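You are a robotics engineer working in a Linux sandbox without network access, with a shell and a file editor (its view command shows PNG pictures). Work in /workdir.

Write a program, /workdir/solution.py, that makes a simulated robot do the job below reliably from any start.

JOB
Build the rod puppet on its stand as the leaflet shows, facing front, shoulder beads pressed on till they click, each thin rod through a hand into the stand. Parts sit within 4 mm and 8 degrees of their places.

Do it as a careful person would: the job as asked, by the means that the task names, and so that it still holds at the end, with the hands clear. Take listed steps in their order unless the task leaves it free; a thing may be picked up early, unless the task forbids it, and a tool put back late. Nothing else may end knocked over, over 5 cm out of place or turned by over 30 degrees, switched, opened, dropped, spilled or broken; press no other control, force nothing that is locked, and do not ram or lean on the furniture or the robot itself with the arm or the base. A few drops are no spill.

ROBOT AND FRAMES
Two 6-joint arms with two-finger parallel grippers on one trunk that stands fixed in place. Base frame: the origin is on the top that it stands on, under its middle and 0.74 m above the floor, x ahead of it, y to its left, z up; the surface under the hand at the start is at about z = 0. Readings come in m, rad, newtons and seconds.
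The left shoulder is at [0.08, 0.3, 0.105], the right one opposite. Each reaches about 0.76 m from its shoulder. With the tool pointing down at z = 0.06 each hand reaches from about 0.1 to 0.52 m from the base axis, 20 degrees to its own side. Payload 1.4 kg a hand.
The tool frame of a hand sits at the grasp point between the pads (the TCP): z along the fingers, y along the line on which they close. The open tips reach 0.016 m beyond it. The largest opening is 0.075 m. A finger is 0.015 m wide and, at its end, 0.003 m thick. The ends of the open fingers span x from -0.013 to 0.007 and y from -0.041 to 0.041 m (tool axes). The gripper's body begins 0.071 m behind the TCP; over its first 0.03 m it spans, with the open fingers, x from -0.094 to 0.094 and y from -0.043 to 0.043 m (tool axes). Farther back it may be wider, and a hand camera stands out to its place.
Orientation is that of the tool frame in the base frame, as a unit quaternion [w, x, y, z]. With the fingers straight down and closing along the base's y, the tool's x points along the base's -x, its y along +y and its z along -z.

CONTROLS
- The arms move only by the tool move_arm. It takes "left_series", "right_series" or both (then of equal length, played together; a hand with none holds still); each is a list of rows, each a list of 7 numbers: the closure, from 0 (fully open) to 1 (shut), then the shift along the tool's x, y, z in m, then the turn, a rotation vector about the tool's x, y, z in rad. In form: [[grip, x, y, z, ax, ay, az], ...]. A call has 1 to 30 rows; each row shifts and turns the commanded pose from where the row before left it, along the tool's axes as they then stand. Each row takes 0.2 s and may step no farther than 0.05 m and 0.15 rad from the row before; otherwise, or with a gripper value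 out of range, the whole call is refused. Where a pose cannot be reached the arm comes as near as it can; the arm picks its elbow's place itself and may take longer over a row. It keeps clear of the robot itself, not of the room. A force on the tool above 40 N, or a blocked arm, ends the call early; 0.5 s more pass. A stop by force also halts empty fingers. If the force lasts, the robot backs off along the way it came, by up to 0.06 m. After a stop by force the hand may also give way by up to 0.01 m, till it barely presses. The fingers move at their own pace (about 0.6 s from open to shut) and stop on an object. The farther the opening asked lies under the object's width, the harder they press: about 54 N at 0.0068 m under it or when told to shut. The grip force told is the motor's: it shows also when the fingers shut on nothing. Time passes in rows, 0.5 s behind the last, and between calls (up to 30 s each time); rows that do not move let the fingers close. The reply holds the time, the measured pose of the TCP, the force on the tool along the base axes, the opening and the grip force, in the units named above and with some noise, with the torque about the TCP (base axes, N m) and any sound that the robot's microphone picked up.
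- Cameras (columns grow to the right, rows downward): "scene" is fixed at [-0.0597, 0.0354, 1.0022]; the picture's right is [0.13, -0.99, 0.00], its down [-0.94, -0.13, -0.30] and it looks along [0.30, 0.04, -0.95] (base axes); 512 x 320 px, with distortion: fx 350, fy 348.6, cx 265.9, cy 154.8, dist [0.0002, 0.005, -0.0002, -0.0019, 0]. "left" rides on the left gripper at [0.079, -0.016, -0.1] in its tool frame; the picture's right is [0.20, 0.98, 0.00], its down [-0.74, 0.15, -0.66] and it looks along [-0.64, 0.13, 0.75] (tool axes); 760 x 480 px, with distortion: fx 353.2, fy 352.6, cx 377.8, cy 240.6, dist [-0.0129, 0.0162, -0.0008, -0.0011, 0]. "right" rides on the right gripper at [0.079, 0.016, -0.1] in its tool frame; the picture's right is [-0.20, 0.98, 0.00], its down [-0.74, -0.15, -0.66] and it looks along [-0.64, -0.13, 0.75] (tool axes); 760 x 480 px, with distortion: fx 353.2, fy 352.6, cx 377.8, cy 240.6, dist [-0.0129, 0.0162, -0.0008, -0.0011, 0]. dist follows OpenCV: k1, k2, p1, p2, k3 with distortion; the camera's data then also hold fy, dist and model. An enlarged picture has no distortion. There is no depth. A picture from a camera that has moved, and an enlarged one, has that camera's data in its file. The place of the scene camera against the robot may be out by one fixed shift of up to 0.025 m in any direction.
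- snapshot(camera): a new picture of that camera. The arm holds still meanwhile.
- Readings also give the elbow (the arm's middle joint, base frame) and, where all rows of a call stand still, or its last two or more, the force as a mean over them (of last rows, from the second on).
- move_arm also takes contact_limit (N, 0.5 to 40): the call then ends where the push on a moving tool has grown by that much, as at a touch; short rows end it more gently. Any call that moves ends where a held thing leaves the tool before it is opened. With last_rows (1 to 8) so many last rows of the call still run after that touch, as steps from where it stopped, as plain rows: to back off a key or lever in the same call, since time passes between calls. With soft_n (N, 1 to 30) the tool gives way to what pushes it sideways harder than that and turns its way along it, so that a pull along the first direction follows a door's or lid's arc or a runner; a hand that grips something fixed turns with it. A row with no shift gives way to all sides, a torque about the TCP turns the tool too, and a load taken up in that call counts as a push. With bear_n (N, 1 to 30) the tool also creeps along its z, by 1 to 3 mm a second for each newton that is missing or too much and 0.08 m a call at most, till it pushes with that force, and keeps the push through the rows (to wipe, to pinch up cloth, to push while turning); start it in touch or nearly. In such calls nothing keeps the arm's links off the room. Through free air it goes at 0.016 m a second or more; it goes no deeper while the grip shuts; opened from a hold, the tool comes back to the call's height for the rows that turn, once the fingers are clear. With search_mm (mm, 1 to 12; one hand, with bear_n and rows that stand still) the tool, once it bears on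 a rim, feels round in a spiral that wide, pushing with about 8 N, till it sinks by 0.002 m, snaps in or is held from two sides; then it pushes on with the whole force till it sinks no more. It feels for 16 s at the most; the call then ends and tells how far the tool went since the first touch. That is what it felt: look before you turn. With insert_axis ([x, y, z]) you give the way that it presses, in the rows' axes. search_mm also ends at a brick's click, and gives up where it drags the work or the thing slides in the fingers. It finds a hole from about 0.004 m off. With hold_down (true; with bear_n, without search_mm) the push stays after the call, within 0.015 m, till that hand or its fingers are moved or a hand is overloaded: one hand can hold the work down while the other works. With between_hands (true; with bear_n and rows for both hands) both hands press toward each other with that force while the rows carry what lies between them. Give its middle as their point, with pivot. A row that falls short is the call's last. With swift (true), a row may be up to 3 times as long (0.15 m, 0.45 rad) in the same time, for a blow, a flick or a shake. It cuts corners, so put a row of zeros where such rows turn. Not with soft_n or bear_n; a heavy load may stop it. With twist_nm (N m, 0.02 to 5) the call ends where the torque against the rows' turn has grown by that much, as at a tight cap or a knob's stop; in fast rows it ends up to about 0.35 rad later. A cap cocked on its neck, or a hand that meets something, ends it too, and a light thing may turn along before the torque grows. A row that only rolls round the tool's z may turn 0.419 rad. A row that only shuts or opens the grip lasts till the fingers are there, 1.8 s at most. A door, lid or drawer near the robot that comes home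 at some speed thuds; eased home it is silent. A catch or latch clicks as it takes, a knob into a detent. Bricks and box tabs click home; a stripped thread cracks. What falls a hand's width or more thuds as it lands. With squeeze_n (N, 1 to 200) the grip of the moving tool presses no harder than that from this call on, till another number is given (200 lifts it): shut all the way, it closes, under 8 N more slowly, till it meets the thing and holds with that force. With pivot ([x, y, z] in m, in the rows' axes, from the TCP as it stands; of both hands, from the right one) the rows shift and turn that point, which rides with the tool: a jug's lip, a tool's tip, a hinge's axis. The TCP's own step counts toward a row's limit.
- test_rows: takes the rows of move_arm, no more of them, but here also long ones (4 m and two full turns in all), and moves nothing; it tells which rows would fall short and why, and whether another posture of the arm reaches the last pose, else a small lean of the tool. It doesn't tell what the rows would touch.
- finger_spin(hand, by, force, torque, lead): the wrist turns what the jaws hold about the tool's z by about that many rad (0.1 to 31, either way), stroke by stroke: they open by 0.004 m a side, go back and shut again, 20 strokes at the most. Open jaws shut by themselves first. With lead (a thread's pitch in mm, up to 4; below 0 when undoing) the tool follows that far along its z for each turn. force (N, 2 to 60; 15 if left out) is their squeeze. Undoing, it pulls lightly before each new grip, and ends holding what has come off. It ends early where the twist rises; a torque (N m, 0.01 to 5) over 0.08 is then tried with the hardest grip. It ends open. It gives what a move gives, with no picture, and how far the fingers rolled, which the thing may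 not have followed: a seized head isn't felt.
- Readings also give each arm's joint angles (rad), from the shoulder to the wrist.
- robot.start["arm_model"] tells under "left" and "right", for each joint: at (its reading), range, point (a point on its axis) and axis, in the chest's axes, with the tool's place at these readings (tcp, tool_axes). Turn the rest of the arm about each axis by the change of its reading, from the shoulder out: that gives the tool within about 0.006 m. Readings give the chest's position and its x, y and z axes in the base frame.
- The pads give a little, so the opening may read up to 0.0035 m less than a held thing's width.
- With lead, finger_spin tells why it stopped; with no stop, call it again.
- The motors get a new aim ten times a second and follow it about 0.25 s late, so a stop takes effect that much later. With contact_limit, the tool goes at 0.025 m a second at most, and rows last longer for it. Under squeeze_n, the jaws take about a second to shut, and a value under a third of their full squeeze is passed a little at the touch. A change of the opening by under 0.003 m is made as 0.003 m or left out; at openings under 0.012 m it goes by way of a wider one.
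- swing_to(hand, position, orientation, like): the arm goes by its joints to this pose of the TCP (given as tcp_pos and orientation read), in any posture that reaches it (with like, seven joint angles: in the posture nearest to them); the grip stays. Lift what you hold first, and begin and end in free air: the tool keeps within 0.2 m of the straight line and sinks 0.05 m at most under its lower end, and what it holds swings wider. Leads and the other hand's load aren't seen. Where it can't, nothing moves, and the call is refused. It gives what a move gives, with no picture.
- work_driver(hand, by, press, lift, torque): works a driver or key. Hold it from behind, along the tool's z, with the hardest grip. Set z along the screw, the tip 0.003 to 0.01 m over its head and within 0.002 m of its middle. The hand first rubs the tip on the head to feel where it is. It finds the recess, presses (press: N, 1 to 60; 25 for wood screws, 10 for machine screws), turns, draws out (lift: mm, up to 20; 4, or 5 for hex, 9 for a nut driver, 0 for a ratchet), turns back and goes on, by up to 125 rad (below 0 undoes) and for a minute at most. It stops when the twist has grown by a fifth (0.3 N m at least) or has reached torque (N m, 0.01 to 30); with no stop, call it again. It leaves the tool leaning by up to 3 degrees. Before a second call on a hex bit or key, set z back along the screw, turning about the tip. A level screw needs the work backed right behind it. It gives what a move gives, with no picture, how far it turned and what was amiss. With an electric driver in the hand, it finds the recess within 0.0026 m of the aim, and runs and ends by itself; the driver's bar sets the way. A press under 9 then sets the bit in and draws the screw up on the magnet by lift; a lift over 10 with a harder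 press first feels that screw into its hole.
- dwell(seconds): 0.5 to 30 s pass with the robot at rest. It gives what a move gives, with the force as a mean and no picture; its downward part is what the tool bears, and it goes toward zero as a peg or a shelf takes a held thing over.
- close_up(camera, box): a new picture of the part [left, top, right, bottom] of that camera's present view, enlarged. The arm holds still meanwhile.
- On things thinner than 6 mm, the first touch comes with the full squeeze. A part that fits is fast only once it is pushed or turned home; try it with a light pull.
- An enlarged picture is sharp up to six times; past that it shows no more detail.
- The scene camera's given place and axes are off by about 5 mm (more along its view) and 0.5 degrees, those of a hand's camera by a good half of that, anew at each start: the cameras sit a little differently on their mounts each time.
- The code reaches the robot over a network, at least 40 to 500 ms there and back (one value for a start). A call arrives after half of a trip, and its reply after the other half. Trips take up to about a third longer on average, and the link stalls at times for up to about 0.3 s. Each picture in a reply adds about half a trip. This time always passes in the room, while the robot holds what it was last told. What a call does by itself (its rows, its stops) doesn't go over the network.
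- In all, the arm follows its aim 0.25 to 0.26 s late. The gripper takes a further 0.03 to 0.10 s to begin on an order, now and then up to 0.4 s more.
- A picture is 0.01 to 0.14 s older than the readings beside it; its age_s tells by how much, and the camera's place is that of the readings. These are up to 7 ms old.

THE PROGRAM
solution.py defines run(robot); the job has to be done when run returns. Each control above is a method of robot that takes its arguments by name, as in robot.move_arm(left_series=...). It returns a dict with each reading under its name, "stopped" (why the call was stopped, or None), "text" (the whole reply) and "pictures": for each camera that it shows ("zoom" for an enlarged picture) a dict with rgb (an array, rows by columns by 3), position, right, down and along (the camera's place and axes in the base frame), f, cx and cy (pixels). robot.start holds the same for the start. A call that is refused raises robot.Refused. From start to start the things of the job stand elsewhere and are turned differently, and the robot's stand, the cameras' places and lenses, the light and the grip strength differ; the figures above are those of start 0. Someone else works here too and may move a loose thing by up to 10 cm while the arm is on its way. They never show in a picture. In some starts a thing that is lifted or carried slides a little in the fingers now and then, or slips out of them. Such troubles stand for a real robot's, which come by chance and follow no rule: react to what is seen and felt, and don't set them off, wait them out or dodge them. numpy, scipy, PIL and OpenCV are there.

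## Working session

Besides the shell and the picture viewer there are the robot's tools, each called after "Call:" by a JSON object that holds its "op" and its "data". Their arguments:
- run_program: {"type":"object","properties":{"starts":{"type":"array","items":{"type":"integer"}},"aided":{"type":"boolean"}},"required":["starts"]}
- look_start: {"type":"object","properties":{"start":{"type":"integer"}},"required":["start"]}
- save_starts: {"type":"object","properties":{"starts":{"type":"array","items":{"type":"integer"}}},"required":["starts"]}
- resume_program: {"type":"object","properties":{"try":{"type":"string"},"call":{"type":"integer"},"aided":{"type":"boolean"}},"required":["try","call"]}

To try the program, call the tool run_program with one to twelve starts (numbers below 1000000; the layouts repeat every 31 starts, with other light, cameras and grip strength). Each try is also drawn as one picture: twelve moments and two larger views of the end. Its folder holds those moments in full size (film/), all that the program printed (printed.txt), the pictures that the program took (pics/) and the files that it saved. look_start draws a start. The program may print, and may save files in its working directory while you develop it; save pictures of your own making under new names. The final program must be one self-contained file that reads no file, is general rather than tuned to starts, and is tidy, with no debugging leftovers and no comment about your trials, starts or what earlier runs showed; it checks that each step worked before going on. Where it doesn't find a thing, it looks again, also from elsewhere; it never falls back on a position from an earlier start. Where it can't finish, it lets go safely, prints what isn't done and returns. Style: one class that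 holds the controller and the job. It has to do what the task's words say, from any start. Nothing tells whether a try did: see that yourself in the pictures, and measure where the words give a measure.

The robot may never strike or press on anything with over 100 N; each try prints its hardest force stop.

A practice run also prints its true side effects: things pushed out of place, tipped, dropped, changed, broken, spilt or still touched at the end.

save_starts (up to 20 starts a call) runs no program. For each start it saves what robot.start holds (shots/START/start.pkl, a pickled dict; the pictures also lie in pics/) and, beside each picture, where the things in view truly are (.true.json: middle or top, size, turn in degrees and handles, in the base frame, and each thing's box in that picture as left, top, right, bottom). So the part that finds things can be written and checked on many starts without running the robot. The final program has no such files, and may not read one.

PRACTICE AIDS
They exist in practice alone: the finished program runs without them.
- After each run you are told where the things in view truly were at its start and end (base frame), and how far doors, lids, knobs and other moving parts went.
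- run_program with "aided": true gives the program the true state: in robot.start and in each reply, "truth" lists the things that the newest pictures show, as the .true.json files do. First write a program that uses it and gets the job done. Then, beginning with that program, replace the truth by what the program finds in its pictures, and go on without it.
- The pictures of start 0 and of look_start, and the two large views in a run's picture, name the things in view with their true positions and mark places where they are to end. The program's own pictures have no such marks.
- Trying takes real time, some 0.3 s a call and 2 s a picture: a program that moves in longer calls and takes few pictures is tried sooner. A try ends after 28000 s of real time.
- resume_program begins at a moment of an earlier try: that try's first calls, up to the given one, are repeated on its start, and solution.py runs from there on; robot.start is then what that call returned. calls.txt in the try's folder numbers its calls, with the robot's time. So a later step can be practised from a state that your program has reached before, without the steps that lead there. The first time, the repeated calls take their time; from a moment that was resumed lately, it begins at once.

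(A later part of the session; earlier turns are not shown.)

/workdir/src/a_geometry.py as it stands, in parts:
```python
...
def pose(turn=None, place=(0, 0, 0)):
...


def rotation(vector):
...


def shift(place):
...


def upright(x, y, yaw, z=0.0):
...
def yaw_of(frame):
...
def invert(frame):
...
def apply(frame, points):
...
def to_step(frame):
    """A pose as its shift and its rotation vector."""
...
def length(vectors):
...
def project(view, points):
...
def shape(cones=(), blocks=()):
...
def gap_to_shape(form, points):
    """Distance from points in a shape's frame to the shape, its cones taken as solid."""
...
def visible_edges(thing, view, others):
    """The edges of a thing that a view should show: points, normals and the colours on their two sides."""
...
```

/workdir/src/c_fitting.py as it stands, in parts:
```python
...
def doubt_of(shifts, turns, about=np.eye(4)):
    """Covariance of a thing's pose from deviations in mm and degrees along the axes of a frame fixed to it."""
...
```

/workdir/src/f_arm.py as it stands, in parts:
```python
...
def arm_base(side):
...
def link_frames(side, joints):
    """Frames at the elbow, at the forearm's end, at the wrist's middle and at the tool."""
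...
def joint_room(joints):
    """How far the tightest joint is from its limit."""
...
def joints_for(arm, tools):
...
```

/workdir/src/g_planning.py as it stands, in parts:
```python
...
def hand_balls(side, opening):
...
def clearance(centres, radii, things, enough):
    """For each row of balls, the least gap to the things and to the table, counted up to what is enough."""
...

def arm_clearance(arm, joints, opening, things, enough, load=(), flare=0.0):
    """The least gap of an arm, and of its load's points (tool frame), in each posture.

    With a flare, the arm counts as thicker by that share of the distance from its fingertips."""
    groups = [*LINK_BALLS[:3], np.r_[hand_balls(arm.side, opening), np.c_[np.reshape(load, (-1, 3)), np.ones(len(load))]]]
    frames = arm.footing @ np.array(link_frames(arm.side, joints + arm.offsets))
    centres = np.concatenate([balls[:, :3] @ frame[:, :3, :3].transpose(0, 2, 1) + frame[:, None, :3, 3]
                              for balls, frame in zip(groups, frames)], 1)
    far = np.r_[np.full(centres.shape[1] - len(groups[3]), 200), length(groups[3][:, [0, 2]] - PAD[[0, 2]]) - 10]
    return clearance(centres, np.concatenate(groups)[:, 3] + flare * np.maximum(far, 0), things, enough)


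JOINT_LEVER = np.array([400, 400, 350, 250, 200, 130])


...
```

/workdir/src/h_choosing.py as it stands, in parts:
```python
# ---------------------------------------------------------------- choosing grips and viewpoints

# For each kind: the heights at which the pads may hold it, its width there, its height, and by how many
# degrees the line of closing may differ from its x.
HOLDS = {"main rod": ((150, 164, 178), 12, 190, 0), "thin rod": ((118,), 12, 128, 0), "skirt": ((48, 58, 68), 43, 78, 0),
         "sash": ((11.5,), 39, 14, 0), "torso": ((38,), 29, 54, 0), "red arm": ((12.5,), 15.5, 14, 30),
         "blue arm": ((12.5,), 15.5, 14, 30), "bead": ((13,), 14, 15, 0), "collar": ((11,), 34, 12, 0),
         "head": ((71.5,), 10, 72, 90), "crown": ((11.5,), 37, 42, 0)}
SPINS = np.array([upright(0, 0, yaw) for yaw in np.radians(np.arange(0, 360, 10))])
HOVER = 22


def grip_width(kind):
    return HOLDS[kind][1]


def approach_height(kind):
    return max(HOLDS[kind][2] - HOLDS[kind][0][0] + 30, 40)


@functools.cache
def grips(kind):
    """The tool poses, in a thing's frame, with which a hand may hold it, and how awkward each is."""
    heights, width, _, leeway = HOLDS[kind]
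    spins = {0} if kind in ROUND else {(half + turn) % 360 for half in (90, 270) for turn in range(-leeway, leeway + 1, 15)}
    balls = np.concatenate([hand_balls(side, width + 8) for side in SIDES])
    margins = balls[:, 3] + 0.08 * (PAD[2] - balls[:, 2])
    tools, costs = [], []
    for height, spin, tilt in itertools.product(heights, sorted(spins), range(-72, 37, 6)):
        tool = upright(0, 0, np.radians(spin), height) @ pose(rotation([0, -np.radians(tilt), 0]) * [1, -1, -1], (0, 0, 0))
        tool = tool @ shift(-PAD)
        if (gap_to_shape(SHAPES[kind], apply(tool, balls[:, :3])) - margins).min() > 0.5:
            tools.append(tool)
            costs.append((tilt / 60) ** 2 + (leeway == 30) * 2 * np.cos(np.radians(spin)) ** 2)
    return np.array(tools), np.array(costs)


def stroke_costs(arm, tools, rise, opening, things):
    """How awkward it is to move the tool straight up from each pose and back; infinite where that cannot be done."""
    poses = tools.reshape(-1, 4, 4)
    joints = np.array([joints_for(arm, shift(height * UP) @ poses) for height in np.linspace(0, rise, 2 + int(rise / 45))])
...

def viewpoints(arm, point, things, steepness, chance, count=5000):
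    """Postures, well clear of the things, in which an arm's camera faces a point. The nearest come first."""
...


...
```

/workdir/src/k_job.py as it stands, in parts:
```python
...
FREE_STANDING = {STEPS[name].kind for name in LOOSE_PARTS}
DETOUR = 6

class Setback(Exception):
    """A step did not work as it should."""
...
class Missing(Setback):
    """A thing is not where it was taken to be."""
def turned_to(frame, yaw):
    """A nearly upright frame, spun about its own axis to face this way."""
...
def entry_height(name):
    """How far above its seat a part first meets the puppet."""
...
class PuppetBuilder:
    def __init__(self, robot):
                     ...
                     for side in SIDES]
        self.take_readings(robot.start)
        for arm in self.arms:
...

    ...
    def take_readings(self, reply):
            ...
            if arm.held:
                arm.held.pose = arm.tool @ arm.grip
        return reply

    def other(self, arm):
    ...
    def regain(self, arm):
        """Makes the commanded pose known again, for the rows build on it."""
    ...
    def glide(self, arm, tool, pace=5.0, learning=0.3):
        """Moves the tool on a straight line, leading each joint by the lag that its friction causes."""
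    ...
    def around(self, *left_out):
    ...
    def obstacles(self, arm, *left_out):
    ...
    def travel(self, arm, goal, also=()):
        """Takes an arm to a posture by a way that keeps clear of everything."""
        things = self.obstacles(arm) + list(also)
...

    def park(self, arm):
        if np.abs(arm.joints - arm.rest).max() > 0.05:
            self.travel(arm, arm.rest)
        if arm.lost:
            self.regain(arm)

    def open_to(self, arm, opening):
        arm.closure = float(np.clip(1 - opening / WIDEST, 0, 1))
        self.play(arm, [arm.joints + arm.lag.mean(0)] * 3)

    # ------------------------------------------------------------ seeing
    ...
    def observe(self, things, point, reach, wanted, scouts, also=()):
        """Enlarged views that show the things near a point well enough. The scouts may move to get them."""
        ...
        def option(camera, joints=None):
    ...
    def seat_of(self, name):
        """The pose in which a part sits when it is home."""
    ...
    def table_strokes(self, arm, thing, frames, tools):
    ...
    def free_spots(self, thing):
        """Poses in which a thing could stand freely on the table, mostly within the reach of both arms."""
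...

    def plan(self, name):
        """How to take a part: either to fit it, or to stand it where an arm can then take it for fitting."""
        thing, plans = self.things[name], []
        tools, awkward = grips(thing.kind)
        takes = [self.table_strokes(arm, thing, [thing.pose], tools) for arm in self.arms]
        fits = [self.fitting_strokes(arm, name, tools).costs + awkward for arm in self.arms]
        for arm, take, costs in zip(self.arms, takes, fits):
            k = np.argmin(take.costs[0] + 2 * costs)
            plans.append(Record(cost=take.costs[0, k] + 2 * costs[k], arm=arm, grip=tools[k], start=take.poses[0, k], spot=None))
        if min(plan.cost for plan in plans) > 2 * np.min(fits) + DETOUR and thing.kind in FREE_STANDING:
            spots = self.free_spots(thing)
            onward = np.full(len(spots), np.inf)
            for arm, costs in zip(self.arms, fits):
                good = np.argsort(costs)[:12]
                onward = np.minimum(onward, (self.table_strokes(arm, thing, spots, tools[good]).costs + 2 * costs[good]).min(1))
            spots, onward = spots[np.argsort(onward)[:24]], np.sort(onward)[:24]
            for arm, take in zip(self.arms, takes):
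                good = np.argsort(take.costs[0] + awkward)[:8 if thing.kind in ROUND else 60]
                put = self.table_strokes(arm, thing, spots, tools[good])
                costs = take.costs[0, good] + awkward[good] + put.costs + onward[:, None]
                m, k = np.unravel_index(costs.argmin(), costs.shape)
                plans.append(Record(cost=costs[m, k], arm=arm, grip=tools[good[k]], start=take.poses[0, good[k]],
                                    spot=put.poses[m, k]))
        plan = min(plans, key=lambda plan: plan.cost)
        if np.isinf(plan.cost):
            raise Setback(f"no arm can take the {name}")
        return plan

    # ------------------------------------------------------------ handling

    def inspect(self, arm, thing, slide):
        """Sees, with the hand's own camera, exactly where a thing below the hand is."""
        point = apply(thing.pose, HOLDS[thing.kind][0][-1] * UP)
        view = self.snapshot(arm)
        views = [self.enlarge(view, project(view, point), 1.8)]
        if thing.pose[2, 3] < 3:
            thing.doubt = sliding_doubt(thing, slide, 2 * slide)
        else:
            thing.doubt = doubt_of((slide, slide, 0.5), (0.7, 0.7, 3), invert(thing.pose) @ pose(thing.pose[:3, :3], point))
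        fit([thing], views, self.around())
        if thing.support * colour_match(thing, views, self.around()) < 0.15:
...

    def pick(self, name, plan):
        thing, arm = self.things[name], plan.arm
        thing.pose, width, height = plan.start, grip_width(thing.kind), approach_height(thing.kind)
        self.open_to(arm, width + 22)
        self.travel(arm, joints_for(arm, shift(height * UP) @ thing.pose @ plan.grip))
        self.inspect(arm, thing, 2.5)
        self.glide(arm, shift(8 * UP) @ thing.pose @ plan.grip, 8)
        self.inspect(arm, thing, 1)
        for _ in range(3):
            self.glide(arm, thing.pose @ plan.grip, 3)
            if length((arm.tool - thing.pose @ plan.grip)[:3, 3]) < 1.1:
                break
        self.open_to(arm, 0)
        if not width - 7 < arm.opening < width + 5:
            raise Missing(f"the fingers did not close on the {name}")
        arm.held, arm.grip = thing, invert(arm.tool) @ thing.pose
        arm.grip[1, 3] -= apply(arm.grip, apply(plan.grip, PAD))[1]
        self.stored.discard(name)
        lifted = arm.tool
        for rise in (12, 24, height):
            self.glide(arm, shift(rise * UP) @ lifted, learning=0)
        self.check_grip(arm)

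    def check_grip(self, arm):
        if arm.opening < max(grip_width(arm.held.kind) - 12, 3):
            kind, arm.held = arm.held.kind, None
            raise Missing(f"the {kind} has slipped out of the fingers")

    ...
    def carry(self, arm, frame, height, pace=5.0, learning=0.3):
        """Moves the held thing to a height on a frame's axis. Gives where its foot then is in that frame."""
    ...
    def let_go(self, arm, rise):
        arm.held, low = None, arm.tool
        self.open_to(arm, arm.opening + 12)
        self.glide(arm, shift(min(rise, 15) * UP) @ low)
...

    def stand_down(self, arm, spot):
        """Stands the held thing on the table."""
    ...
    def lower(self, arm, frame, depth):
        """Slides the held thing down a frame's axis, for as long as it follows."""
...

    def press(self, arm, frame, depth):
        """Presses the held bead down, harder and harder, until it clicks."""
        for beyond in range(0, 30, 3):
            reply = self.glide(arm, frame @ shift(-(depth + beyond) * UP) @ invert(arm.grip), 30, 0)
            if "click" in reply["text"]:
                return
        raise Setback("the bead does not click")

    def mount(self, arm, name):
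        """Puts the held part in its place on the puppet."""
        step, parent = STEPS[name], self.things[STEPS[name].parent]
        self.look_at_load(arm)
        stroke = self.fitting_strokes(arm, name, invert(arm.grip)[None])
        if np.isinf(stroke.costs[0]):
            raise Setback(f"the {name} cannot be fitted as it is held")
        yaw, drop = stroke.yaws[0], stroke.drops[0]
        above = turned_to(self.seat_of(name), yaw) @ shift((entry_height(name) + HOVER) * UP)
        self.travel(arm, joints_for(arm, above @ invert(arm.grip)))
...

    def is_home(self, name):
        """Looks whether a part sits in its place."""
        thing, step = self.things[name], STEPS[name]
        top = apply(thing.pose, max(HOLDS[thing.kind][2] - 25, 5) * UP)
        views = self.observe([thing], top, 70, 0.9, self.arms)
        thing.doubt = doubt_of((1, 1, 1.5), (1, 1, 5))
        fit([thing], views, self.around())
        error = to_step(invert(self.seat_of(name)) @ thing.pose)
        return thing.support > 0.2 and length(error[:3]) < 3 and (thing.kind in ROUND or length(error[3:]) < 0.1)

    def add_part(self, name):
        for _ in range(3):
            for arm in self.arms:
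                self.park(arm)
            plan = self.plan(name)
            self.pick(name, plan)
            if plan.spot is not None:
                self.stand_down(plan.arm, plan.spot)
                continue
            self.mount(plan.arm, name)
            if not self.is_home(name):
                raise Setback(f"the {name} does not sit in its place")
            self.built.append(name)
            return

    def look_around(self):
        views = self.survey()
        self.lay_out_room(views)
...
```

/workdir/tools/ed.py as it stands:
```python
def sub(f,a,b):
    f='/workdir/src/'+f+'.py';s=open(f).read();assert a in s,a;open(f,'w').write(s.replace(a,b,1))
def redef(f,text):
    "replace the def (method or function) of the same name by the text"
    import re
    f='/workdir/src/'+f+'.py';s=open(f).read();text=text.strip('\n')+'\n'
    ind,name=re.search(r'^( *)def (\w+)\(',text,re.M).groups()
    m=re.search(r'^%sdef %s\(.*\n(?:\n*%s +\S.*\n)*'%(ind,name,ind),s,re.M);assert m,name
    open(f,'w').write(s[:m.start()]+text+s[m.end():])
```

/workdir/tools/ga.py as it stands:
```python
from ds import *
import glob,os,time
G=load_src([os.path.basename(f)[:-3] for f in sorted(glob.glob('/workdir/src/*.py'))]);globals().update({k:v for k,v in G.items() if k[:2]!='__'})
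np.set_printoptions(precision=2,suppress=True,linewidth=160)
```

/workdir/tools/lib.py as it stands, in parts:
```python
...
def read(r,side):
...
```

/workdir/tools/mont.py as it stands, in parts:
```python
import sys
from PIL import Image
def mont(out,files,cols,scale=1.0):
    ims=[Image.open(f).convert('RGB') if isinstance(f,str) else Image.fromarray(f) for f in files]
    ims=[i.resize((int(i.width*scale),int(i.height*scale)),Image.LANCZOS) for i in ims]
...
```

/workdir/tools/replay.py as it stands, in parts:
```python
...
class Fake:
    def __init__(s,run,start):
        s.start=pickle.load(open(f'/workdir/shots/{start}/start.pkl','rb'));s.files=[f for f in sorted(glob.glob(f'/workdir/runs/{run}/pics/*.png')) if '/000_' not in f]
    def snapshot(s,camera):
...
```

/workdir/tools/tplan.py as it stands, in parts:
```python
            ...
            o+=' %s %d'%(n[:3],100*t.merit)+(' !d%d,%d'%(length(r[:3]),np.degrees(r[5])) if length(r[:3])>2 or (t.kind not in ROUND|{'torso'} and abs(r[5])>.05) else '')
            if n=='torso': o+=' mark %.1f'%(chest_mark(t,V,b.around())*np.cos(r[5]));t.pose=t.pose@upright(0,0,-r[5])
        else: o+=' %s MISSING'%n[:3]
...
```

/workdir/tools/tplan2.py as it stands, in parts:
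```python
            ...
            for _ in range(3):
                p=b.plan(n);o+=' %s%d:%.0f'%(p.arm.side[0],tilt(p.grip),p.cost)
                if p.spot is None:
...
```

```bash
cd /workdir/tools && python - <<'E'
from ed import *
f='/workdir/src/h_choosing.py';s=open(f).read()
s='''# ---------------------------------------------------------------- choosing grips and viewpoints

def hold(at, width, closing=(0,), cost=0.0):
    """A way to hold a thing: the pads' middle, the width there, and the lines of closing in degrees from its x."""
    return Record(at=np.array(at, float), width=width, closing=closing, cost=cost)


def arm_holds(side):
    return [hold((0, 0, 12.5), 15.5, (-15, 0, 15)), hold((0, 0, 13.5), 15.5, (-30, 30), 0.7),
            hold(HAND_RING * [1, side, 1] - 2 * UP, 13.5, (75, 90, 105), 2.5)]


HOLDS = {
    "main rod": [hold((0, 0, z), 12) for z in (150, 164, 178)],
    "thin rod": [hold((0, 0, 120), 12)],
    "skirt": [hold((0, 0, z), 58 - 0.27 * z) for z in (48, 58, 68)],
    "sash": [hold((0, 0, 11.5), 39)],
    "torso": [hold((0, 0, 38), 29), hold((0, 0, 45), 64, (90,), 1)]
             + [hold((0, y, 45), 6, range(-60, 61, 15), 1.5) for y in (-29, 29)],
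    "red arm": arm_holds(-1),
    "blue arm": arm_holds(1),
    "bead": [hold((0, 0, 13), 14)],
    "collar": [hold((0, 0, 11), 34)],
    "head": [hold((0, 0, 71.5), 10, range(0, 180, 15))],
    "crown": [hold((0, 0, 11.5), 37)],
}
SPINS = np.array([upright(0, 0, yaw) for yaw in np.radians(np.arange(0, 360, 10))])
HOVER = 18


def height_of(kind):
    return SHAPES[kind].rims[:, 2].max()


def approach_height(kind):
    return max(height_of(kind) - HOLDS[kind][0].at[2] + 30, 40)


def tool_holding(at, closing, tilt):
    """The tool's pose with its pads at a point; a tilt below zero puts the camera under the hand."""
    turn = rotation(UP * np.radians(closing + 90)) @ rotation([0, -np.radians(tilt), 0]) * [1, -1, -1]
    return pose(turn, at) @ shift(-PAD)


def grip_table(rows):
    return np.rec.array(rows, dtype=[("tool", float, (4, 4)), ("width", float), ("cost", float)])


@functools.cache
def grips_of(kind):
    """The tool poses, in a thing's frame, with which a hand may hold it; the width and awkwardness of each."""
    rows = []
    for way in HOLDS[kind]:
        balls = np.concatenate([hand_balls(side, way.width + spare) for side, spare in zip(SIDES, (3, 12))])
        margins = balls[:, 3] + 0.08 * np.maximum(-balls[:, 2], 0)
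        for closing, half, tilt in itertools.product(way.closing, [0] if kind in ROUND else [0, 180], range(-72, 37, 6)):
            tool = tool_holding(way.at, closing + half, tilt)
            if (gap_to_shape(SHAPES[kind], apply(tool, balls[:, :3])) - np.where(balls[:, 2] > -60, balls[:, 3], margins)).min() > 0.2:
                rows.append((tool, way.width, way.cost + (tilt / 60) ** 2))
    return grip_table(rows)


def opening_for(width):
    """How far the fingers stand apart on their way to and from a grip of this width."""
    return np.minimum(width + np.where(width < 8, 12, 16), WIDEST)


def stroke_costs(arm, tools, openings, rise, things):
    """How awkward it is to move the tool straight up from each pose and back; infinite where that cannot be done."""
    joints = np.array([joints_for(arm, shift(height * UP) @ tools) for height in np.linspace(0, rise, 2 + int(rise / 45))])
    room = joint_room(joints).min(0)
    far = length(tools[:, :2, 3] - arm_base(arm.side)[:2])
    costs = np.where(room > 0.07, 0.25 / np.clip(room, 0.07, 0.5) + (far / 450) ** 2, np.inf)
    for postures, flare, price in [*((postures, 0.04, np.inf) for postures in joints), (joints[0], 0.12, 1.5)]:
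        left = np.flatnonzero(np.isfinite(costs))
        for some in np.array_split(left, len(left) // 300 + 1):
            costs[some] += np.where(arm_clearance(arm, postures[some], openings[some], things, 2, flare=flare) > 0.7, 0, price)
    return costs


def best_strokes(arm, kind, frames, grips, rise, things):
    """For a thing in each of some poses, held with each grip: the least cost, and its pose spun to give that."""
    spun = np.asarray(frames)[:, None] @ (SPINS if kind in ROUND else SPINS[:1])
    tools = spun[:, :, None] @ grips.tool
    level, costs = np.abs(tools[..., 2, 1]) < 0.12, np.full(tools.shape[:3], np.inf)
    costs[level] = stroke_costs(arm, tools[level], (opening_for(grips.width) * level)[level], rise, things)
    return Record(costs=costs.min(1), poses=spun[np.arange(len(spun))[:, None], costs.argmin(1)])


'''+s[s.index('def viewpoints'):]
open(f,'w').write(s)
redef('g_planning','''
def arm_clearance(arm, joints, opening, things, enough, load=(), flare=0.0):
    """The least gap of an arm, and of its load's points (tool frame), in each posture.

    With a flare, the arm counts as thicker by that share of the distance from its fingertips."""
    hand = np.r_[hand_balls(arm.side, 0), np.c_[np.reshape(load, (-1, 3)), np.ones(len(load))]]
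    groups, frames = [*LINK_BALLS[:3], hand], arm.footing @ np.array(link_frames(arm.side, joints + arm.offsets))
    centres = [balls[:, :3] @ frame[:, :3, :3].transpose(0, 2, 1) + frame[:, None, :3, 3]
               for balls, frame in zip(groups, frames)]
    spread = np.outer(opening, np.repeat([0.5, -0.5], len(FINGER_BALLS)))
    centres[3][:, :2 * len(FINGER_BALLS)] += spread[..., None] * frames[3][:, None, :3, 1]
    far = np.r_[np.full(sum(map(len, LINK_BALLS[:3])), 200), length((hand[:, :3] - PAD)[:, ::2]) - 10]
    return clearance(np.concatenate(centres, 1), np.concatenate(groups)[:, 3] + flare * np.maximum(far, 0), things, enough)
''')
redef('k_job','''
    def fitting_strokes(self, arm, name, grips):
        """For each grip: the cost of fitting a part with it, the part's yaw, and how far above its seat to let go."""
        step, seat, others = STEPS[name], self.seat_of(name), self.obstacles(arm, self.things[name])
        turns = [0] if step.kind in ROUND else np.arange(-30, 61, 15) if name in POSTS else np.arange(-180, 180, 20)
        turns = np.radians(turns) * (np.sign(step.seat[1]) or 1)
        drops = np.array([0, 3, 6, 10, 16, 24] if step.depth > 80 else [0])
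        options = [best_strokes(arm, step.kind, [seat @ upright(0, 0, turn, drop) for turn in turns], grips,
                                entry_height(name) + HOVER - drop, others) for drop in drops]
        extra = np.add.outer(0.4 * drops, 2.5 * (turns != 0) + 0.5 * np.abs(turns))
        costs = np.concatenate([option.costs for option in options]) + extra.reshape(-1, 1) + grips.cost
        poses = np.concatenate([option.poses for option in options])[costs.argmin(0), np.arange(len(grips))]
        return Record(costs=costs.min(0), drops=drops[costs.argmin(0) // len(turns)], yaws=list(map(yaw_of, poses)))
''')
redef('k_job','''
    def taking_strokes(self, arm, thing, frames, grips):
        return best_strokes(arm, thing.kind, frames, grips, approach_height(thing.kind), self.obstacles(arm, thing))
'''.replace('taking_','table_'))
redef('k_job','''
    def plan(self, name):
        """How to take a part: either to fit it, or to stand it where an arm can then take it for fitting."""
        thing, grips, plans = self.things[name], grips_of(STEPS[name].kind), []
        takes = [self.table_strokes(arm, thing, [thing.pose], grips) for arm in self.arms]
        fits = [2 * self.fitting_strokes(arm, name, grips).costs for arm in self.arms]
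        for arm, take, costs in zip(self.arms, takes, fits):
            k = np.argmin(take.costs[0] + costs)
            plans.append(Record(cost=take.costs[0, k] + costs[k], arm=arm, grip=grips[k], start=take.poses[0, k], spot=None))
        if min(plan.cost for plan in plans) > np.min(fits) + 3 + DETOUR and name in LOOSE_PARTS:
            spots = self.free_spots(thing)
            onward = np.full(len(spots), np.inf)
            for arm, costs in zip(self.arms, fits):
                good = np.argsort(costs)[:12]
                onward = np.minimum(onward, (self.table_strokes(arm, thing, spots, grips[good]).costs + costs[good]).min(1))
            spots, onward = spots[np.argsort(onward)[:24]], np.sort(onward)[:24]
            for arm, take in zip(self.arms, takes):
                good = np.argsort(take.costs[0] + grips.cost)[:8 if thing.kind in ROUND else 60]
                put = self.table_strokes(arm, thing, spots, grips[good])
                costs = take.costs[0, good] + grips.cost[good] + put.costs + onward[:, None] + DETOUR
                m, k = np.unravel_index(costs.argmin(), costs.shape)
                plans.append(Record(cost=costs[m, k], arm=arm, grip=grips[good[k]], start=take.poses[0, good[k]],
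                                    spot=put.poses[m, k]))
        plan = min(plans, key=lambda plan: plan.cost)
        if np.isinf(plan.cost):
            raise Setback(f"no arm can take the {name}")
        return plan

    def plan_turn(self, name):
        """How to take a fitted part so as to turn it as far as possible towards its proper heading."""
        thing, grips, plans = self.things[name], grips_of(STEPS[name].kind), []
        angle = yaw_of(invert(thing.pose) @ self.seat_of(name))
        for arm, whole in itertools.product(self.arms, [angle, angle - 2 * np.pi * np.sign(angle)][:1 + (abs(angle) > 2.4)]):
            turns = np.linspace(0, whole, 2 + int(abs(whole) / 0.3))
            costs = self.table_strokes(arm, thing, [thing.pose @ upright(0, 0, turn) for turn in turns], grips).costs
            costs = np.maximum.accumulate(costs) + grips.cost + (4 * np.abs(whole - turns) + 3 * (turns != whole))[:, None]
            m, k = np.unravel_index(costs[1:].argmin(), costs[1:].shape)
            plans.append(Record(cost=costs[m + 1, k], arm=arm, grip=grips[k], start=thing.pose, turns=turns[1:m + 2]))
        plan = min(plans, key=lambda plan: plan.cost)
        if np.isinf(plan.cost):
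            raise Setback(f"no arm can turn the {name}")
        return plan
''')
sub('k_job','DETOUR = 6','DETOUR = 3')
redef('k_job','''
    def pick(self, name, plan):
        """Closes a hand on a part."""
        thing, arm, tool = self.things[name], plan.arm, plan.grip.tool
        thing.pose, pads = plan.start, apply(tool, PAD)
        self.open_to(arm, opening_for(plan.grip.width))
        self.travel(arm, joints_for(arm, shift(approach_height(thing.kind) * UP) @ thing.pose @ tool))
        self.inspect(arm, thing, pads, 2.5)
        self.glide(arm, shift(0.7 * approach_height(thing.kind) * UP) @ thing.pose @ tool, 8)
        self.glide(arm, shift(8 * UP) @ thing.pose @ tool, 8)
        self.inspect(arm, thing, pads, 1)
        for _ in range(3):
            self.glide(arm, thing.pose @ tool, 3)
            if length((arm.tool - thing.pose @ tool)[:3, 3]) < 1.1:
                break
        self.open_to(arm, 0)
        if not max(plan.grip.width - 7, 2) < arm.opening < plan.grip.width + 5:
            raise Missing(f"the fingers did not close on the {name}")
        arm.held, arm.width, arm.grip = thing, plan.grip.width, invert(arm.tool) @ thing.pose
        arm.grip[1, 3] -= apply(arm.grip, pads)[1]

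    def lift(self, arm):
        low = arm.tool
        for rise in (12, 24, approach_height(arm.held.kind)):
            self.glide(arm, shift(rise * UP) @ low, learning=0)
        self.check_grip(arm)
''')
sub('k_job','''    def inspect(self, arm, thing, slide):
        """Sees, with the hand's own camera, exactly where a thing below the hand is."""
        point = apply(thing.pose, HOLDS[thing.kind][0][-1] * UP)
''','''    def inspect(self, arm, thing, spot, slide):
        """Sees, with the hand's own camera, exactly where a thing is that has a spot below the hand."""
        point = apply(thing.pose, spot)
''')
sub('k_job','self.inspect(arm, thing, 2.5)','self.inspect(arm, thing, thing.shape.middle, 2.5)')
sub('k_job','max(grip_width(arm.held.kind) - 12, 3)','max(arm.width - 12, 2)')
sub('k_job','self.open_to(arm, arm.opening + 12)','self.open_to(arm, opening_for(arm.width))')
sub('k_job','''        stroke = self.fitting_strokes(arm, name, invert(arm.grip)[None])
        if np.isinf(stroke.costs[0]):
            raise Setback(f"the {name} cannot be fitted as it is held")
        yaw, drop = stroke.yaws[0], stroke.drops[0]
''','''        slack = [(shift(rise * UP) @ invert(arm.grip), arm.width, rise) for rise in (0, 1.5, 3)]
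        stroke = self.fitting_strokes(arm, name, grip_table(slack))
        if np.isinf(stroke.costs.min()):
            raise Setback(f"the {name} cannot be fitted as it is held")
        yaw, drop = stroke.yaws[stroke.costs.argmin()], stroke.drops[stroke.costs.argmin()]
''')
sub('k_job','HOLDS[thing.kind][2]','height_of(thing.kind)')
redef('k_job','''
    def is_home(self, name):
        """Looks whether a part sits in its place, whatever its heading."""
        thing = self.things[name]
        top = apply(thing.pose, max(height_of(thing.kind) - 25, thing.shape.middle[2]) * UP)
        views = self.observe([thing], top, 70, 0.9, self.arms)
        thing.doubt = doubt_of((1, 1, 1.5), (1, 1, 5))
        fit([thing], views, self.around())
        return thing.support > 0.2 and length(thing.pose[:3, 3] - self.seat_of(name)[:3, 3]) < 3

    def face_front(self, name):
        """Turns a fitted part on its seat until it has its proper heading."""
        thing = self.things[name]
        for _ in range(6):
            if not self.is_home(name):
                raise Missing(f"the {name} does not sit in its place")
            if thing.kind in ROUND or abs(yaw_of(invert(thing.pose) @ self.seat_of(name))) < (0.2 if name in POSTS else 0.06):
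                return
            self.park_both()
            plan = self.plan_turn(name)
            self.pick(name, plan)
            start = thing.pose
            for turn in plan.turns - yaw_of(invert(plan.start) @ start):
                self.carry(plan.arm, start @ upright(0, 0, turn), 1, 8, 0)
            self.let_go(plan.arm, approach_height(thing.kind))
        raise Setback(f"the {name} does not face front")
''')
redef('k_job','''
    def add_part(self, name):
        for _ in range(3):
            self.park_both()
            plan = self.plan(name)
            self.pick(name, plan)
            self.lift(plan.arm)
            self.stored.discard(name)
            if plan.spot is not None:
                self.stand_down(plan.arm, plan.spot)
                continue
            self.mount(plan.arm, name)
            self.face_front(name)
            self.built.append(name)
            return
''')
redef('k_job','''
    def park(self, arm):
        """Takes both arms to their places of rest, whichever can go first."""
        for arm in self.arms + self.arms[:1]:
            with contextlib.suppress(NoWay):
                if np.abs(arm.joints - arm.rest).max() > 0.05:
                    self.travel(arm, arm.rest)
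                if arm.lost:
                    self.regain(arm)
''')
sub('k_job','def park(self, arm)','def park_both(self)')
E
python - <<'E'
s=open('/workdir/tools/tplan2.py').read()
s=s[:s.index("                p=b.plan")]+'''                p=b.plan(n);o+=' %s%d/%d:%.0f'%(p.arm.side[0],tilt(p.grip.tool),p.grip.width,p.cost)
                if p.spot is None:
                    f=b.fitting_strokes(p.arm,n,grip_table([tuple(p.grip)]));d=f.drops[0];o+=' drop%d'%d if d else '';t.pose=turned_to(b.seat_of(n),f.yaws[0]);break
                t.pose=p.spot
            while t.kind not in ROUND and abs(yaw_of(invert(t.pose)@b.seat_of(n)))>.01:
                p=b.plan_turn(n);o+=' turn%d %s%d/%d:%.0f'%(np.degrees(p.turns[-1]),p.arm.side[0],tilt(p.grip.tool),p.grip.width,p.cost);t.pose=t.pose@upright(0,0,p.turns[-1])
        except Setback as e: o+=' FAIL'
        t.pose=b.seat_of(n)
    print(s,'%.0fs'%(time.time()-t0),'|'.join(x for x in o.split('|') if x[1:4] in('tor','red','blu') or len(x.split())>2 or 'FAIL' in x),flush=True)
'''
open('/workdir/tools/tplan2.py','w').write(s)
E
cd ..; export OPENBLAS_NUM_THREADS=1;(python tools/tplan2.py 0 1 2 3 4 5 > tmp/o1 2>&1 &  python tools/tplan2.py 6 7 8 9 10 13 > tmp/o2 2>&1; wait); cat tmp/o1 tmp/o2
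```

```text
0 12s  tors l-53/29:6 | red  r-42/15:5 | blue r-35/15:5 | head l-24/10:10 l-48/10:5 
1 7s  tors r-53/64:8 | red  r-29/15:4 | blue r29/15:6 
2 8s  tors r-42/29:12 turn-100 l-72/6:5 | red  l-66/15:9 | blue r-35/13:8 
3 8s  tors l-42/64:7 | red  l-48/15:6 | blue r-42/15:6 
4 9s  tors l-48/64:9 | red  r-29/15:5 | blue r-18/15:7 
5 8s  tors l-35/6:9 | red  r-35/13:9 | blue r-53/15:8 
6 10s  tors l-42/64:8 | red  r-42/15:5 | blue r-35/15:5 
7 9s  tors l-53/29:8 | red  r-35/15:5 | blue r-29/15:6 
8 8s  tors l-54/6:9 | red  r-48/15:5 | blue r-35/15:5 
9 8s  tors r-42/64:6 | red  r-53/15:8 | blue r-35/13:9 
10 11s  tors l-29/64:12 r-48/29:5 | red  r-29/15:5 | blue r-29/15:6 
13 11s  tors l-12/29:10 r-48/29:5 | red  l-42/15:5 | blue l-48/15:6 
```

```bash
cd /workdir && cat > tools/dev.py <<'E'
"""dev harness: log.txt, fit overlays (ov/), state pickles per step (state_<step>.pkl) for resume (tmp/resume.txt = path of state)"""
import os
os.environ['OPENBLAS_NUM_THREADS']='1'
from dv import overlay
from ga import *
import traceback
cv2.setNumThreads(1)
S=Record(calls=0,t=0,n=0,reply=None,depth=0)
def log(*a):
    with open('log.txt','a') as f: print('%4d %4.0f'%(S.calls,S.t),*a,file=f)
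def v(x,p=1): return '('+' '.join('%.*f'%(p,a) for a in np.ravel(x))+')'
class Spy:
    def __init__(s,r): s.r=r;s.start=r.start;s.Refused=r.Refused
    def __getattr__(s,n):
        def call(**k):
            try: r=getattr(s.r,n)(**k)
            except s.Refused as e: log('REFUSED',n,str(e)[:200]);raise
            S.calls+=1;S.t=r.get('t',S.t)
            if 'left_opening' in r: S.reply=r
            if r.get('stopped'): log('STOPPED',r['stopped'])
            for l in r['text'].split('\n'):
                if any(w in l.lower() for w in('sound','click','thud','short','clear of')): log('TEXT',l[:200])
            return r
        return call
def wrap(name,before=None,after=None):
    f=getattr(PuppetBuilder,name,None)
    if not f: return
    def g(b,*a,**k):
        if before: before(b,*a,**k)
        try: r=f(b,*a,**k)
        except Setback as e:
            if not hasattr(e,'seen'): e.seen=1;log('SETBACK',name,type(e).__name__,e)
            raise
        if after: after(r,b,*a,**k)
        return r
    setattr(PuppetBuilder,name,g)
def force(arm): return v(S.reply[arm.side+'_contact_force'],0)
def ov(b,tag,things,views):
    os.makedirs('ov',exist_ok=True);ims=[]
    for w in views:
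        im=(255*(w.rgb/255)**.8).astype(np.uint8)
        for t,c in zip(things[::-1],((0,255,255),(255,0,255),(0,255,0))):
            for p in project(w,visible_edges(t,w,[o for o in b.around()+w.robot if o is not t]).points): cv2.circle(im,(int(p[0]*16),int(p[1]*16)),16,c,-1,cv2.LINE_AA,4)
        ims.append(im[:,120:640] if im.shape[1]>700 else im)
    if ims: mont('ov/%04d_%s.jpg'%(S.calls,tag),ims,len(ims))
_fit=G['fit']
def fit2(m,views,things):
    p=[t.pose for t in m];_fit(m,views,things);S.last=(m,views)
    if len(views)<5 and m:
        log('  fit',''.join(w.camera[0] for w in views),*['%s s%d/%d d%s r%s'%(t.kind,100*t.support,t.shown,v(t.pose[:3,3]-q[:3,3]),v(np.degrees(Rotation.from_matrix(t.pose[:3,:3]@q[:3,:3].T).as_rotvec()))) for t,q in zip(m,p)]);ov(S.b,m[-1].kind.replace(' ',''),m,views)
G['fit']=fit2
def save(b,name):
    r=b.robot;b.robot=None;pickle.dump((vars(b),S.calls),open('state_%s.pkl'%name.replace(' ','_'),'wb'));b.robot=r;log('=== STEP',name,'cpu %.0f'%time.process_time())
def pl(p,b,n): log('plan',n,p.arm.side,'tilt %d w%d cost %.1f at%s'%(np.degrees(np.arcsin(p.grip.tool[2,0])),p.grip.width,p.cost,v(p.start[:3,3],0)),'spot'+v(p.spot[:2,3],0) if getattr(p,'spot',None) is not None else '',v(getattr(p,'turns',[])[-1:],2))
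wrap('add_part',save);wrap('plan',None,pl);wrap('plan_turn',None,pl)
wrap('find',None,lambda r,b,n,*a,**k:log('find',n,n in b.things,r and ('%.2f'%r.merit,v(r.pose[:3,3],0))))
wrap('explore',None,lambda r,b,V,h:log('explore',len(h),[(w.camera,getattr(w,'located',0)) for w in r]))
wrap('carry',None,lambda r,b,arm,f,h,*a,**k:log('  carry %.1f'%h,v(r),'F',force(arm),'op %.1f'%arm.opening))
wrap('pick',None,lambda r,b,n,p:log('picked op %.1f'%p.arm.opening,'off',v(apply(p.arm.grip@p.grip.tool,PAD)-PAD)))
wrap('measure',None,lambda r,b,arm,par,m,*a:log(' measured',v(apply(invert(par.pose@shift(m)),arm.held.pose[:3,3])),'tilt',v(np.degrees(arm.held.pose[:2,2])),v(np.degrees(par.pose[:2,2]))))
wrap('is_home',None,lambda r,b,n:log('home',n,r,v(to_step(invert(b.seat_of(n))@b.things[n].pose)*[1,1,1,57.3,57.3,57.3])))
wrap('let_go',lambda b,*a:log('let go'))
_cm=G['chest_mark']
def cm(*a):
    r=_cm(*a);log('chest %.2f'%r);return r
G['chest_mark']=cm
def run(robot):
    r=Spy(robot)
    try:
        if robot.start.get('t',99)>1:
            w=open('/workdir/tmp/resume.txt').read().split();k=os.getcwd().split('start')[1].split('_')[0]
            d,S.calls=pickle.load(open('/workdir/runs/'+[x for x in w if x.split('/')[0].split('start')[1].split('_')[0]==k][0],'rb'))
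            b=S.b=PuppetBuilder.__new__(PuppetBuilder);vars(b).update(d);b.robot=r
            for t in b.things.values(): t.shape=SHAPES[t.kind]
            b.take_readings(r.dwell(seconds=0.5))
        else:
            b=S.b=PuppetBuilder(r);b.look_around()
        for n in STEPS:
            if n not in b.built: b.add_part(n)
        b.park_both();print('done')
    except Exception as e:
        log('ERROR',traceback.format_exc()[-700:]);print(b.built[-1:],repr(e))
E
cat > solution.py <<'E'
import sys;sys.path.insert(0,'/workdir/tools')
from dev import run
E
python - <<'E'
import sys;sys.path.insert(0,'/workdir/tools')
from ed import *
redef('k_job','''
    def press(self, arm, frame, depth):
        """Presses the held bead down, harder and harder, until it clicks."""
        self.clicked = False
        for beyond in range(0, 30, 3):
            self.carry(arm, frame, -depth - beyond, 30, 0)
            if self.clicked:
                return
        raise Setback("the bead does not click")
''')
sub('k_job','''                arm.held.pose = arm.tool @ arm.grip
''','''                arm.held.pose = arm.tool @ arm.grip
        self.clicked |= "click" in reply["text"]
''')
sub('k_job','''        self.take_readings(robot.start)''','''        self.clicked = False
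        self.take_readings(robot.start)''')
E
```

```text
(no output)
```

Call:
{"op": "run_program", "data": {"starts": [0,4]}}

```text
start 0: the program ran to its end; ended at 131 s after 65 calls; force stops 0; side effects: none; picture: runs/009_start0/film.png
truly, at the start (base frame, m): thick main rod middle [0.392, -0.166, 0.101], turned -99.0 degrees; batik puppet skirt middle [0.185, 0.06, 0.039], turned -83.0 degrees; red sash ring middle [0.247, 0.126, 0.007], turned 142.0 degrees; green puppet torso middle [0.341, 0.271, 0.027], turned -53.0 degrees; blue collar middle [0.241, 0.307, 0.006], turned -45.0 degrees; white-faced puppet head middle [0.334, 0.16, 0.036], turned 126.0 degrees; gold puppet crown middle [0.393, 0.372, 0.021], turned 37.0 degrees; red-cuffed puppet arm middle [0.117, -0.109, 0.054], turned -64.0 degrees; thin hand rod middle [0.379, -0.243, 0.07], turned -99.0 degrees; blue-cuffed puppet arm middle [0.157, -0.192, 0.054], turned -64.0 degrees; thin hand rod middle [0.368, -0.312, 0.07], turned -99.0 degrees; red shoulder bead middle [0.26, -0.335, 0.008], turned -99.0 degrees; red shoulder bead middle [0.298, -0.358, 0.008], turned 131.0 degrees; rod holder middle [0.375, -0.239, 0.013], turned -99.0 degrees; red paint tin middle [0.604, -0.388, 0.025], turned -99.0 degrees; white paint tin middle [0.568, -0.449, 0.025], turned -59.0 degrees
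truly, at the end (base frame, m): thick main rod middle [0.392, -0.166, 0.101], turned -99.0 degrees; batik puppet skirt middle [0.185, 0.06, 0.039], turned -83.0 degrees; red sash ring middle [0.247, 0.126, 0.007], turned 142.0 degrees; green puppet torso middle [0.341, 0.271, 0.027], turned -53.0 degrees; blue collar middle [0.241, 0.307, 0.006], turned -45.0 degrees; white-faced puppet head middle [0.334, 0.16, 0.036], turned 126.0 degrees; gold puppet crown middle [0.393, 0.372, 0.021], turned 37.0 degrees; red-cuffed puppet arm middle [0.117, -0.109, 0.054], turned -64.0 degrees; thin hand rod middle [0.379, -0.243, 0.07], turned -99.0 degrees; blue-cuffed puppet arm middle [0.157, -0.192, 0.054], turned -64.0 degrees; thin hand rod middle [0.368, -0.312, 0.07], turned -99.0 degrees; red shoulder bead middle [0.26, -0.335, 0.008], turned -99.0 degrees; red shoulder bead middle [0.298, -0.358, 0.008], turned 131.0 degrees; rod holder middle [0.375, -0.239, 0.013], turned -99.0 degrees; puppet leaflet middle [0.621, -0.026, 0.133], turned -99.0 degrees; arm holder middle [0.145, -0.146, 0.042], turned -64.0 degrees
[] Missing('the main rod is not where it was')

start 4: the program ran to its end; ended at 128 s after 54 calls; force stops 0; side effects: none; picture: runs/009_start4/film.png
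truly, at the start (base frame, m): thick main rod middle [0.381, -0.271, 0.101], turned -90.0 degrees; red sash ring middle [0.122, 0.047, 0.007], turned 10.0 degrees; green puppet torso middle [0.257, 0.388, 0.027], turned -61.0 degrees; blue collar middle [0.172, -0.04, 0.006], turned -71.0 degrees; white-faced puppet head middle [0.226, 0.03, 0.036], turned -48.0 degrees; gold puppet crown middle [0.493, 0.196, 0.021], turned -71.0 degrees; red-cuffed puppet arm middle [0.222, -0.274, 0.054], turned -86.0 degrees; thin hand rod middle [0.382, -0.349, 0.07], turned -90.0 degrees; blue-cuffed puppet arm middle [0.229, -0.366, 0.054], turned -86.0 degrees; thin hand rod middle [0.383, -0.419, 0.07], turned -90.0 degrees; rod holder middle [0.377, -0.346, 0.013], turned -90.0 degrees; arm holder middle [0.235, -0.32, 0.042], turned -86.0 degrees; red paint tin middle [0.604, -0.459, 0.025], turned -99.0 degrees; puppet leaflet middle [0.621, -0.097, 0.133], turned -99.0 degrees; white paint tin middle [0.568, -0.52, 0.025], turned -59.0 degrees
truly, at the end (base frame, m): thick main rod middle [0.381, -0.271, 0.101], turned -90.0 degrees; red sash ring middle [0.122, 0.047, 0.007], turned 10.0 degrees; green puppet torso middle [0.257, 0.388, 0.027], turned -61.0 degrees; blue collar middle [0.172, -0.04, 0.006], turned -71.0 degrees; white-faced puppet head middle [0.226, 0.03, 0.036], turned -48.0 degrees; gold puppet crown middle [0.493, 0.196, 0.021], turned -71.0 degrees; red-cuffed puppet arm middle [0.222, -0.274, 0.054], turned -86.0 degrees; thin hand rod middle [0.382, -0.349, 0.07], turned -90.0 degrees; blue-cuffed puppet arm middle [0.229, -0.366, 0.054], turned -86.0 degrees; thin hand rod middle [0.383, -0.419, 0.07], turned -90.0 degrees; red shoulder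 bead middle [0.039, -0.428, 0.008], turned -110.0 degrees; arm holder middle [0.235, -0.32, 0.042], turned -86.0 degrees; rod holder middle [0.377, -0.346, 0.013], turned -90.0 degrees
[] Setback('the right arm was stopped: None')
```

```bash
cd /workdir; tail -n +11 runs/009_start0/log.txt | cut -c1-170 | head -90
```

```text
  47   68 find skirt True ('0.49', '(198 57 0)')
  47   68 find torso True ('0.36', '(357 269 -0)')
  47   68 find head True ('0.53', '(351 159 0)')
  47   68 find crown True ('0.28', '(409 371 0)')
  47   68 find sash True ('0.65', '(261 123 0)')
  47   68 find collar True ('0.55', '(256 306 -0)')
  47   68 find first bead False ('0.20', '(310 -363 -0)')
  47   68 find second bead False ('0.20', '(310 -363 -0)')
  51  101 explore 1 [('right', True), ('right', 0)]
  51  101 find first bead False ('0.21', '(271 -341 -0)')
  51  101 find second bead False ('0.21', '(271 -341 -0)')
  55  114 explore 1 [('right', True), ('right', 0)]
  55  114 find first bead True ('0.27', '(271 -340 0)')
  55  114 find second bead True ('0.25', '(310 -363 0)')
  55  114 chest -2.40
  55  114 === STEP main rod cpu 33
  57  122 plan main rod right tilt -35 w12 cost 4.7 at(405 -171 8)  ()
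  61  127   fit r main rod s71/54 d(-0.9 0.4 -0.2) r(0.1 0.0 0.0)
  65  131   fit r main rod s28/64 d(0.8 -0.2 1.0) r(-0.0 -0.1 -0.0)
  65  131 SETBACK pick Missing the main rod is not where it was
  65  131 ERROR Traceback (most recent call last):
  File "/workdir/tools/dev.py", line 79, in run
    if n not in b.built: b.add_part(n)
                         ~~~~~~~~~~^^^
  File "/workdir/tools/dev.py", line 30, in g
    try: r=f(b,*a,**k)
           ~^^^^^^^^^^
  File "src", line 1863, in add_part
  File "/workdir/tools/dev.py", line 30, in g
    try: r=f(b,*a,**k)
           ~^^^^^^^^^^
  File "src", line 1690, in pick
  File "src", line 1679, in inspect
Missing: the main rod is not where it was
```

```bash
cd /workdir && sed -i 's/traceback.format_exc()\[-700:\]/[(f.name,f.lineno) for f in traceback.extract_tb(e.__traceback__) if f.filename=="src"],repr(e)/' tools/dev.py; grep -v "^  [ F]" runs/009_start4/log.txt | tail -3; grep "^  [0-9]" runs/009_start4/log.txt | tail -9 | cut -c1-260; ls runs/009_start0/ov runs/009_start0/pics | tail -32 | grep -v json | tr '\n' ' '; P=($(ls runs/009_start0/pics/*zoom.png | tail -4)); python tools/mont.py tmp/m.png 3 0.6 runs/009_start0/ov/*.jpg ${P[0]} ${P[1]} $(ls runs/009_start4/film/* | tail -2)
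```

```text
  54  128 ERROR Traceback (most recent call last):
Setback: the right arm was stopped: None

  49  106 explore 0 [('right', True)]
  49  106 find first bead False ('0.13', '(40 -452 -0)')
  49  106 find second bead False ('0.13', '(40 -452 -0)')
  53  121 explore 1 [('right', True), ('right', 0)]
  53  121 find first bead True ('0.33', '(39 -452 -0)')
  53  121 find second bead False ('0.06', '(208 -508 -0)')
  54  128 TEXT right hand out of reach, approached as far as the arm can: row 17 (row 17: the arm would meet the robot's body; short by 0.002 m and 0.07 rad)
  54  128 SETBACK explore Setback the right arm was stopped: None
  54  128 ERROR Traceback (most recent call last):
039_left.png 041_right.png 044_right.png 047_right.png 049_right.png 052_right.png 054_right.png 057_right.png 061_right.png 062_zoom.png 066_right.png 067_zoom.png 074_right.png 075_zoom.png 078_right.png 079_zoom.png 
```

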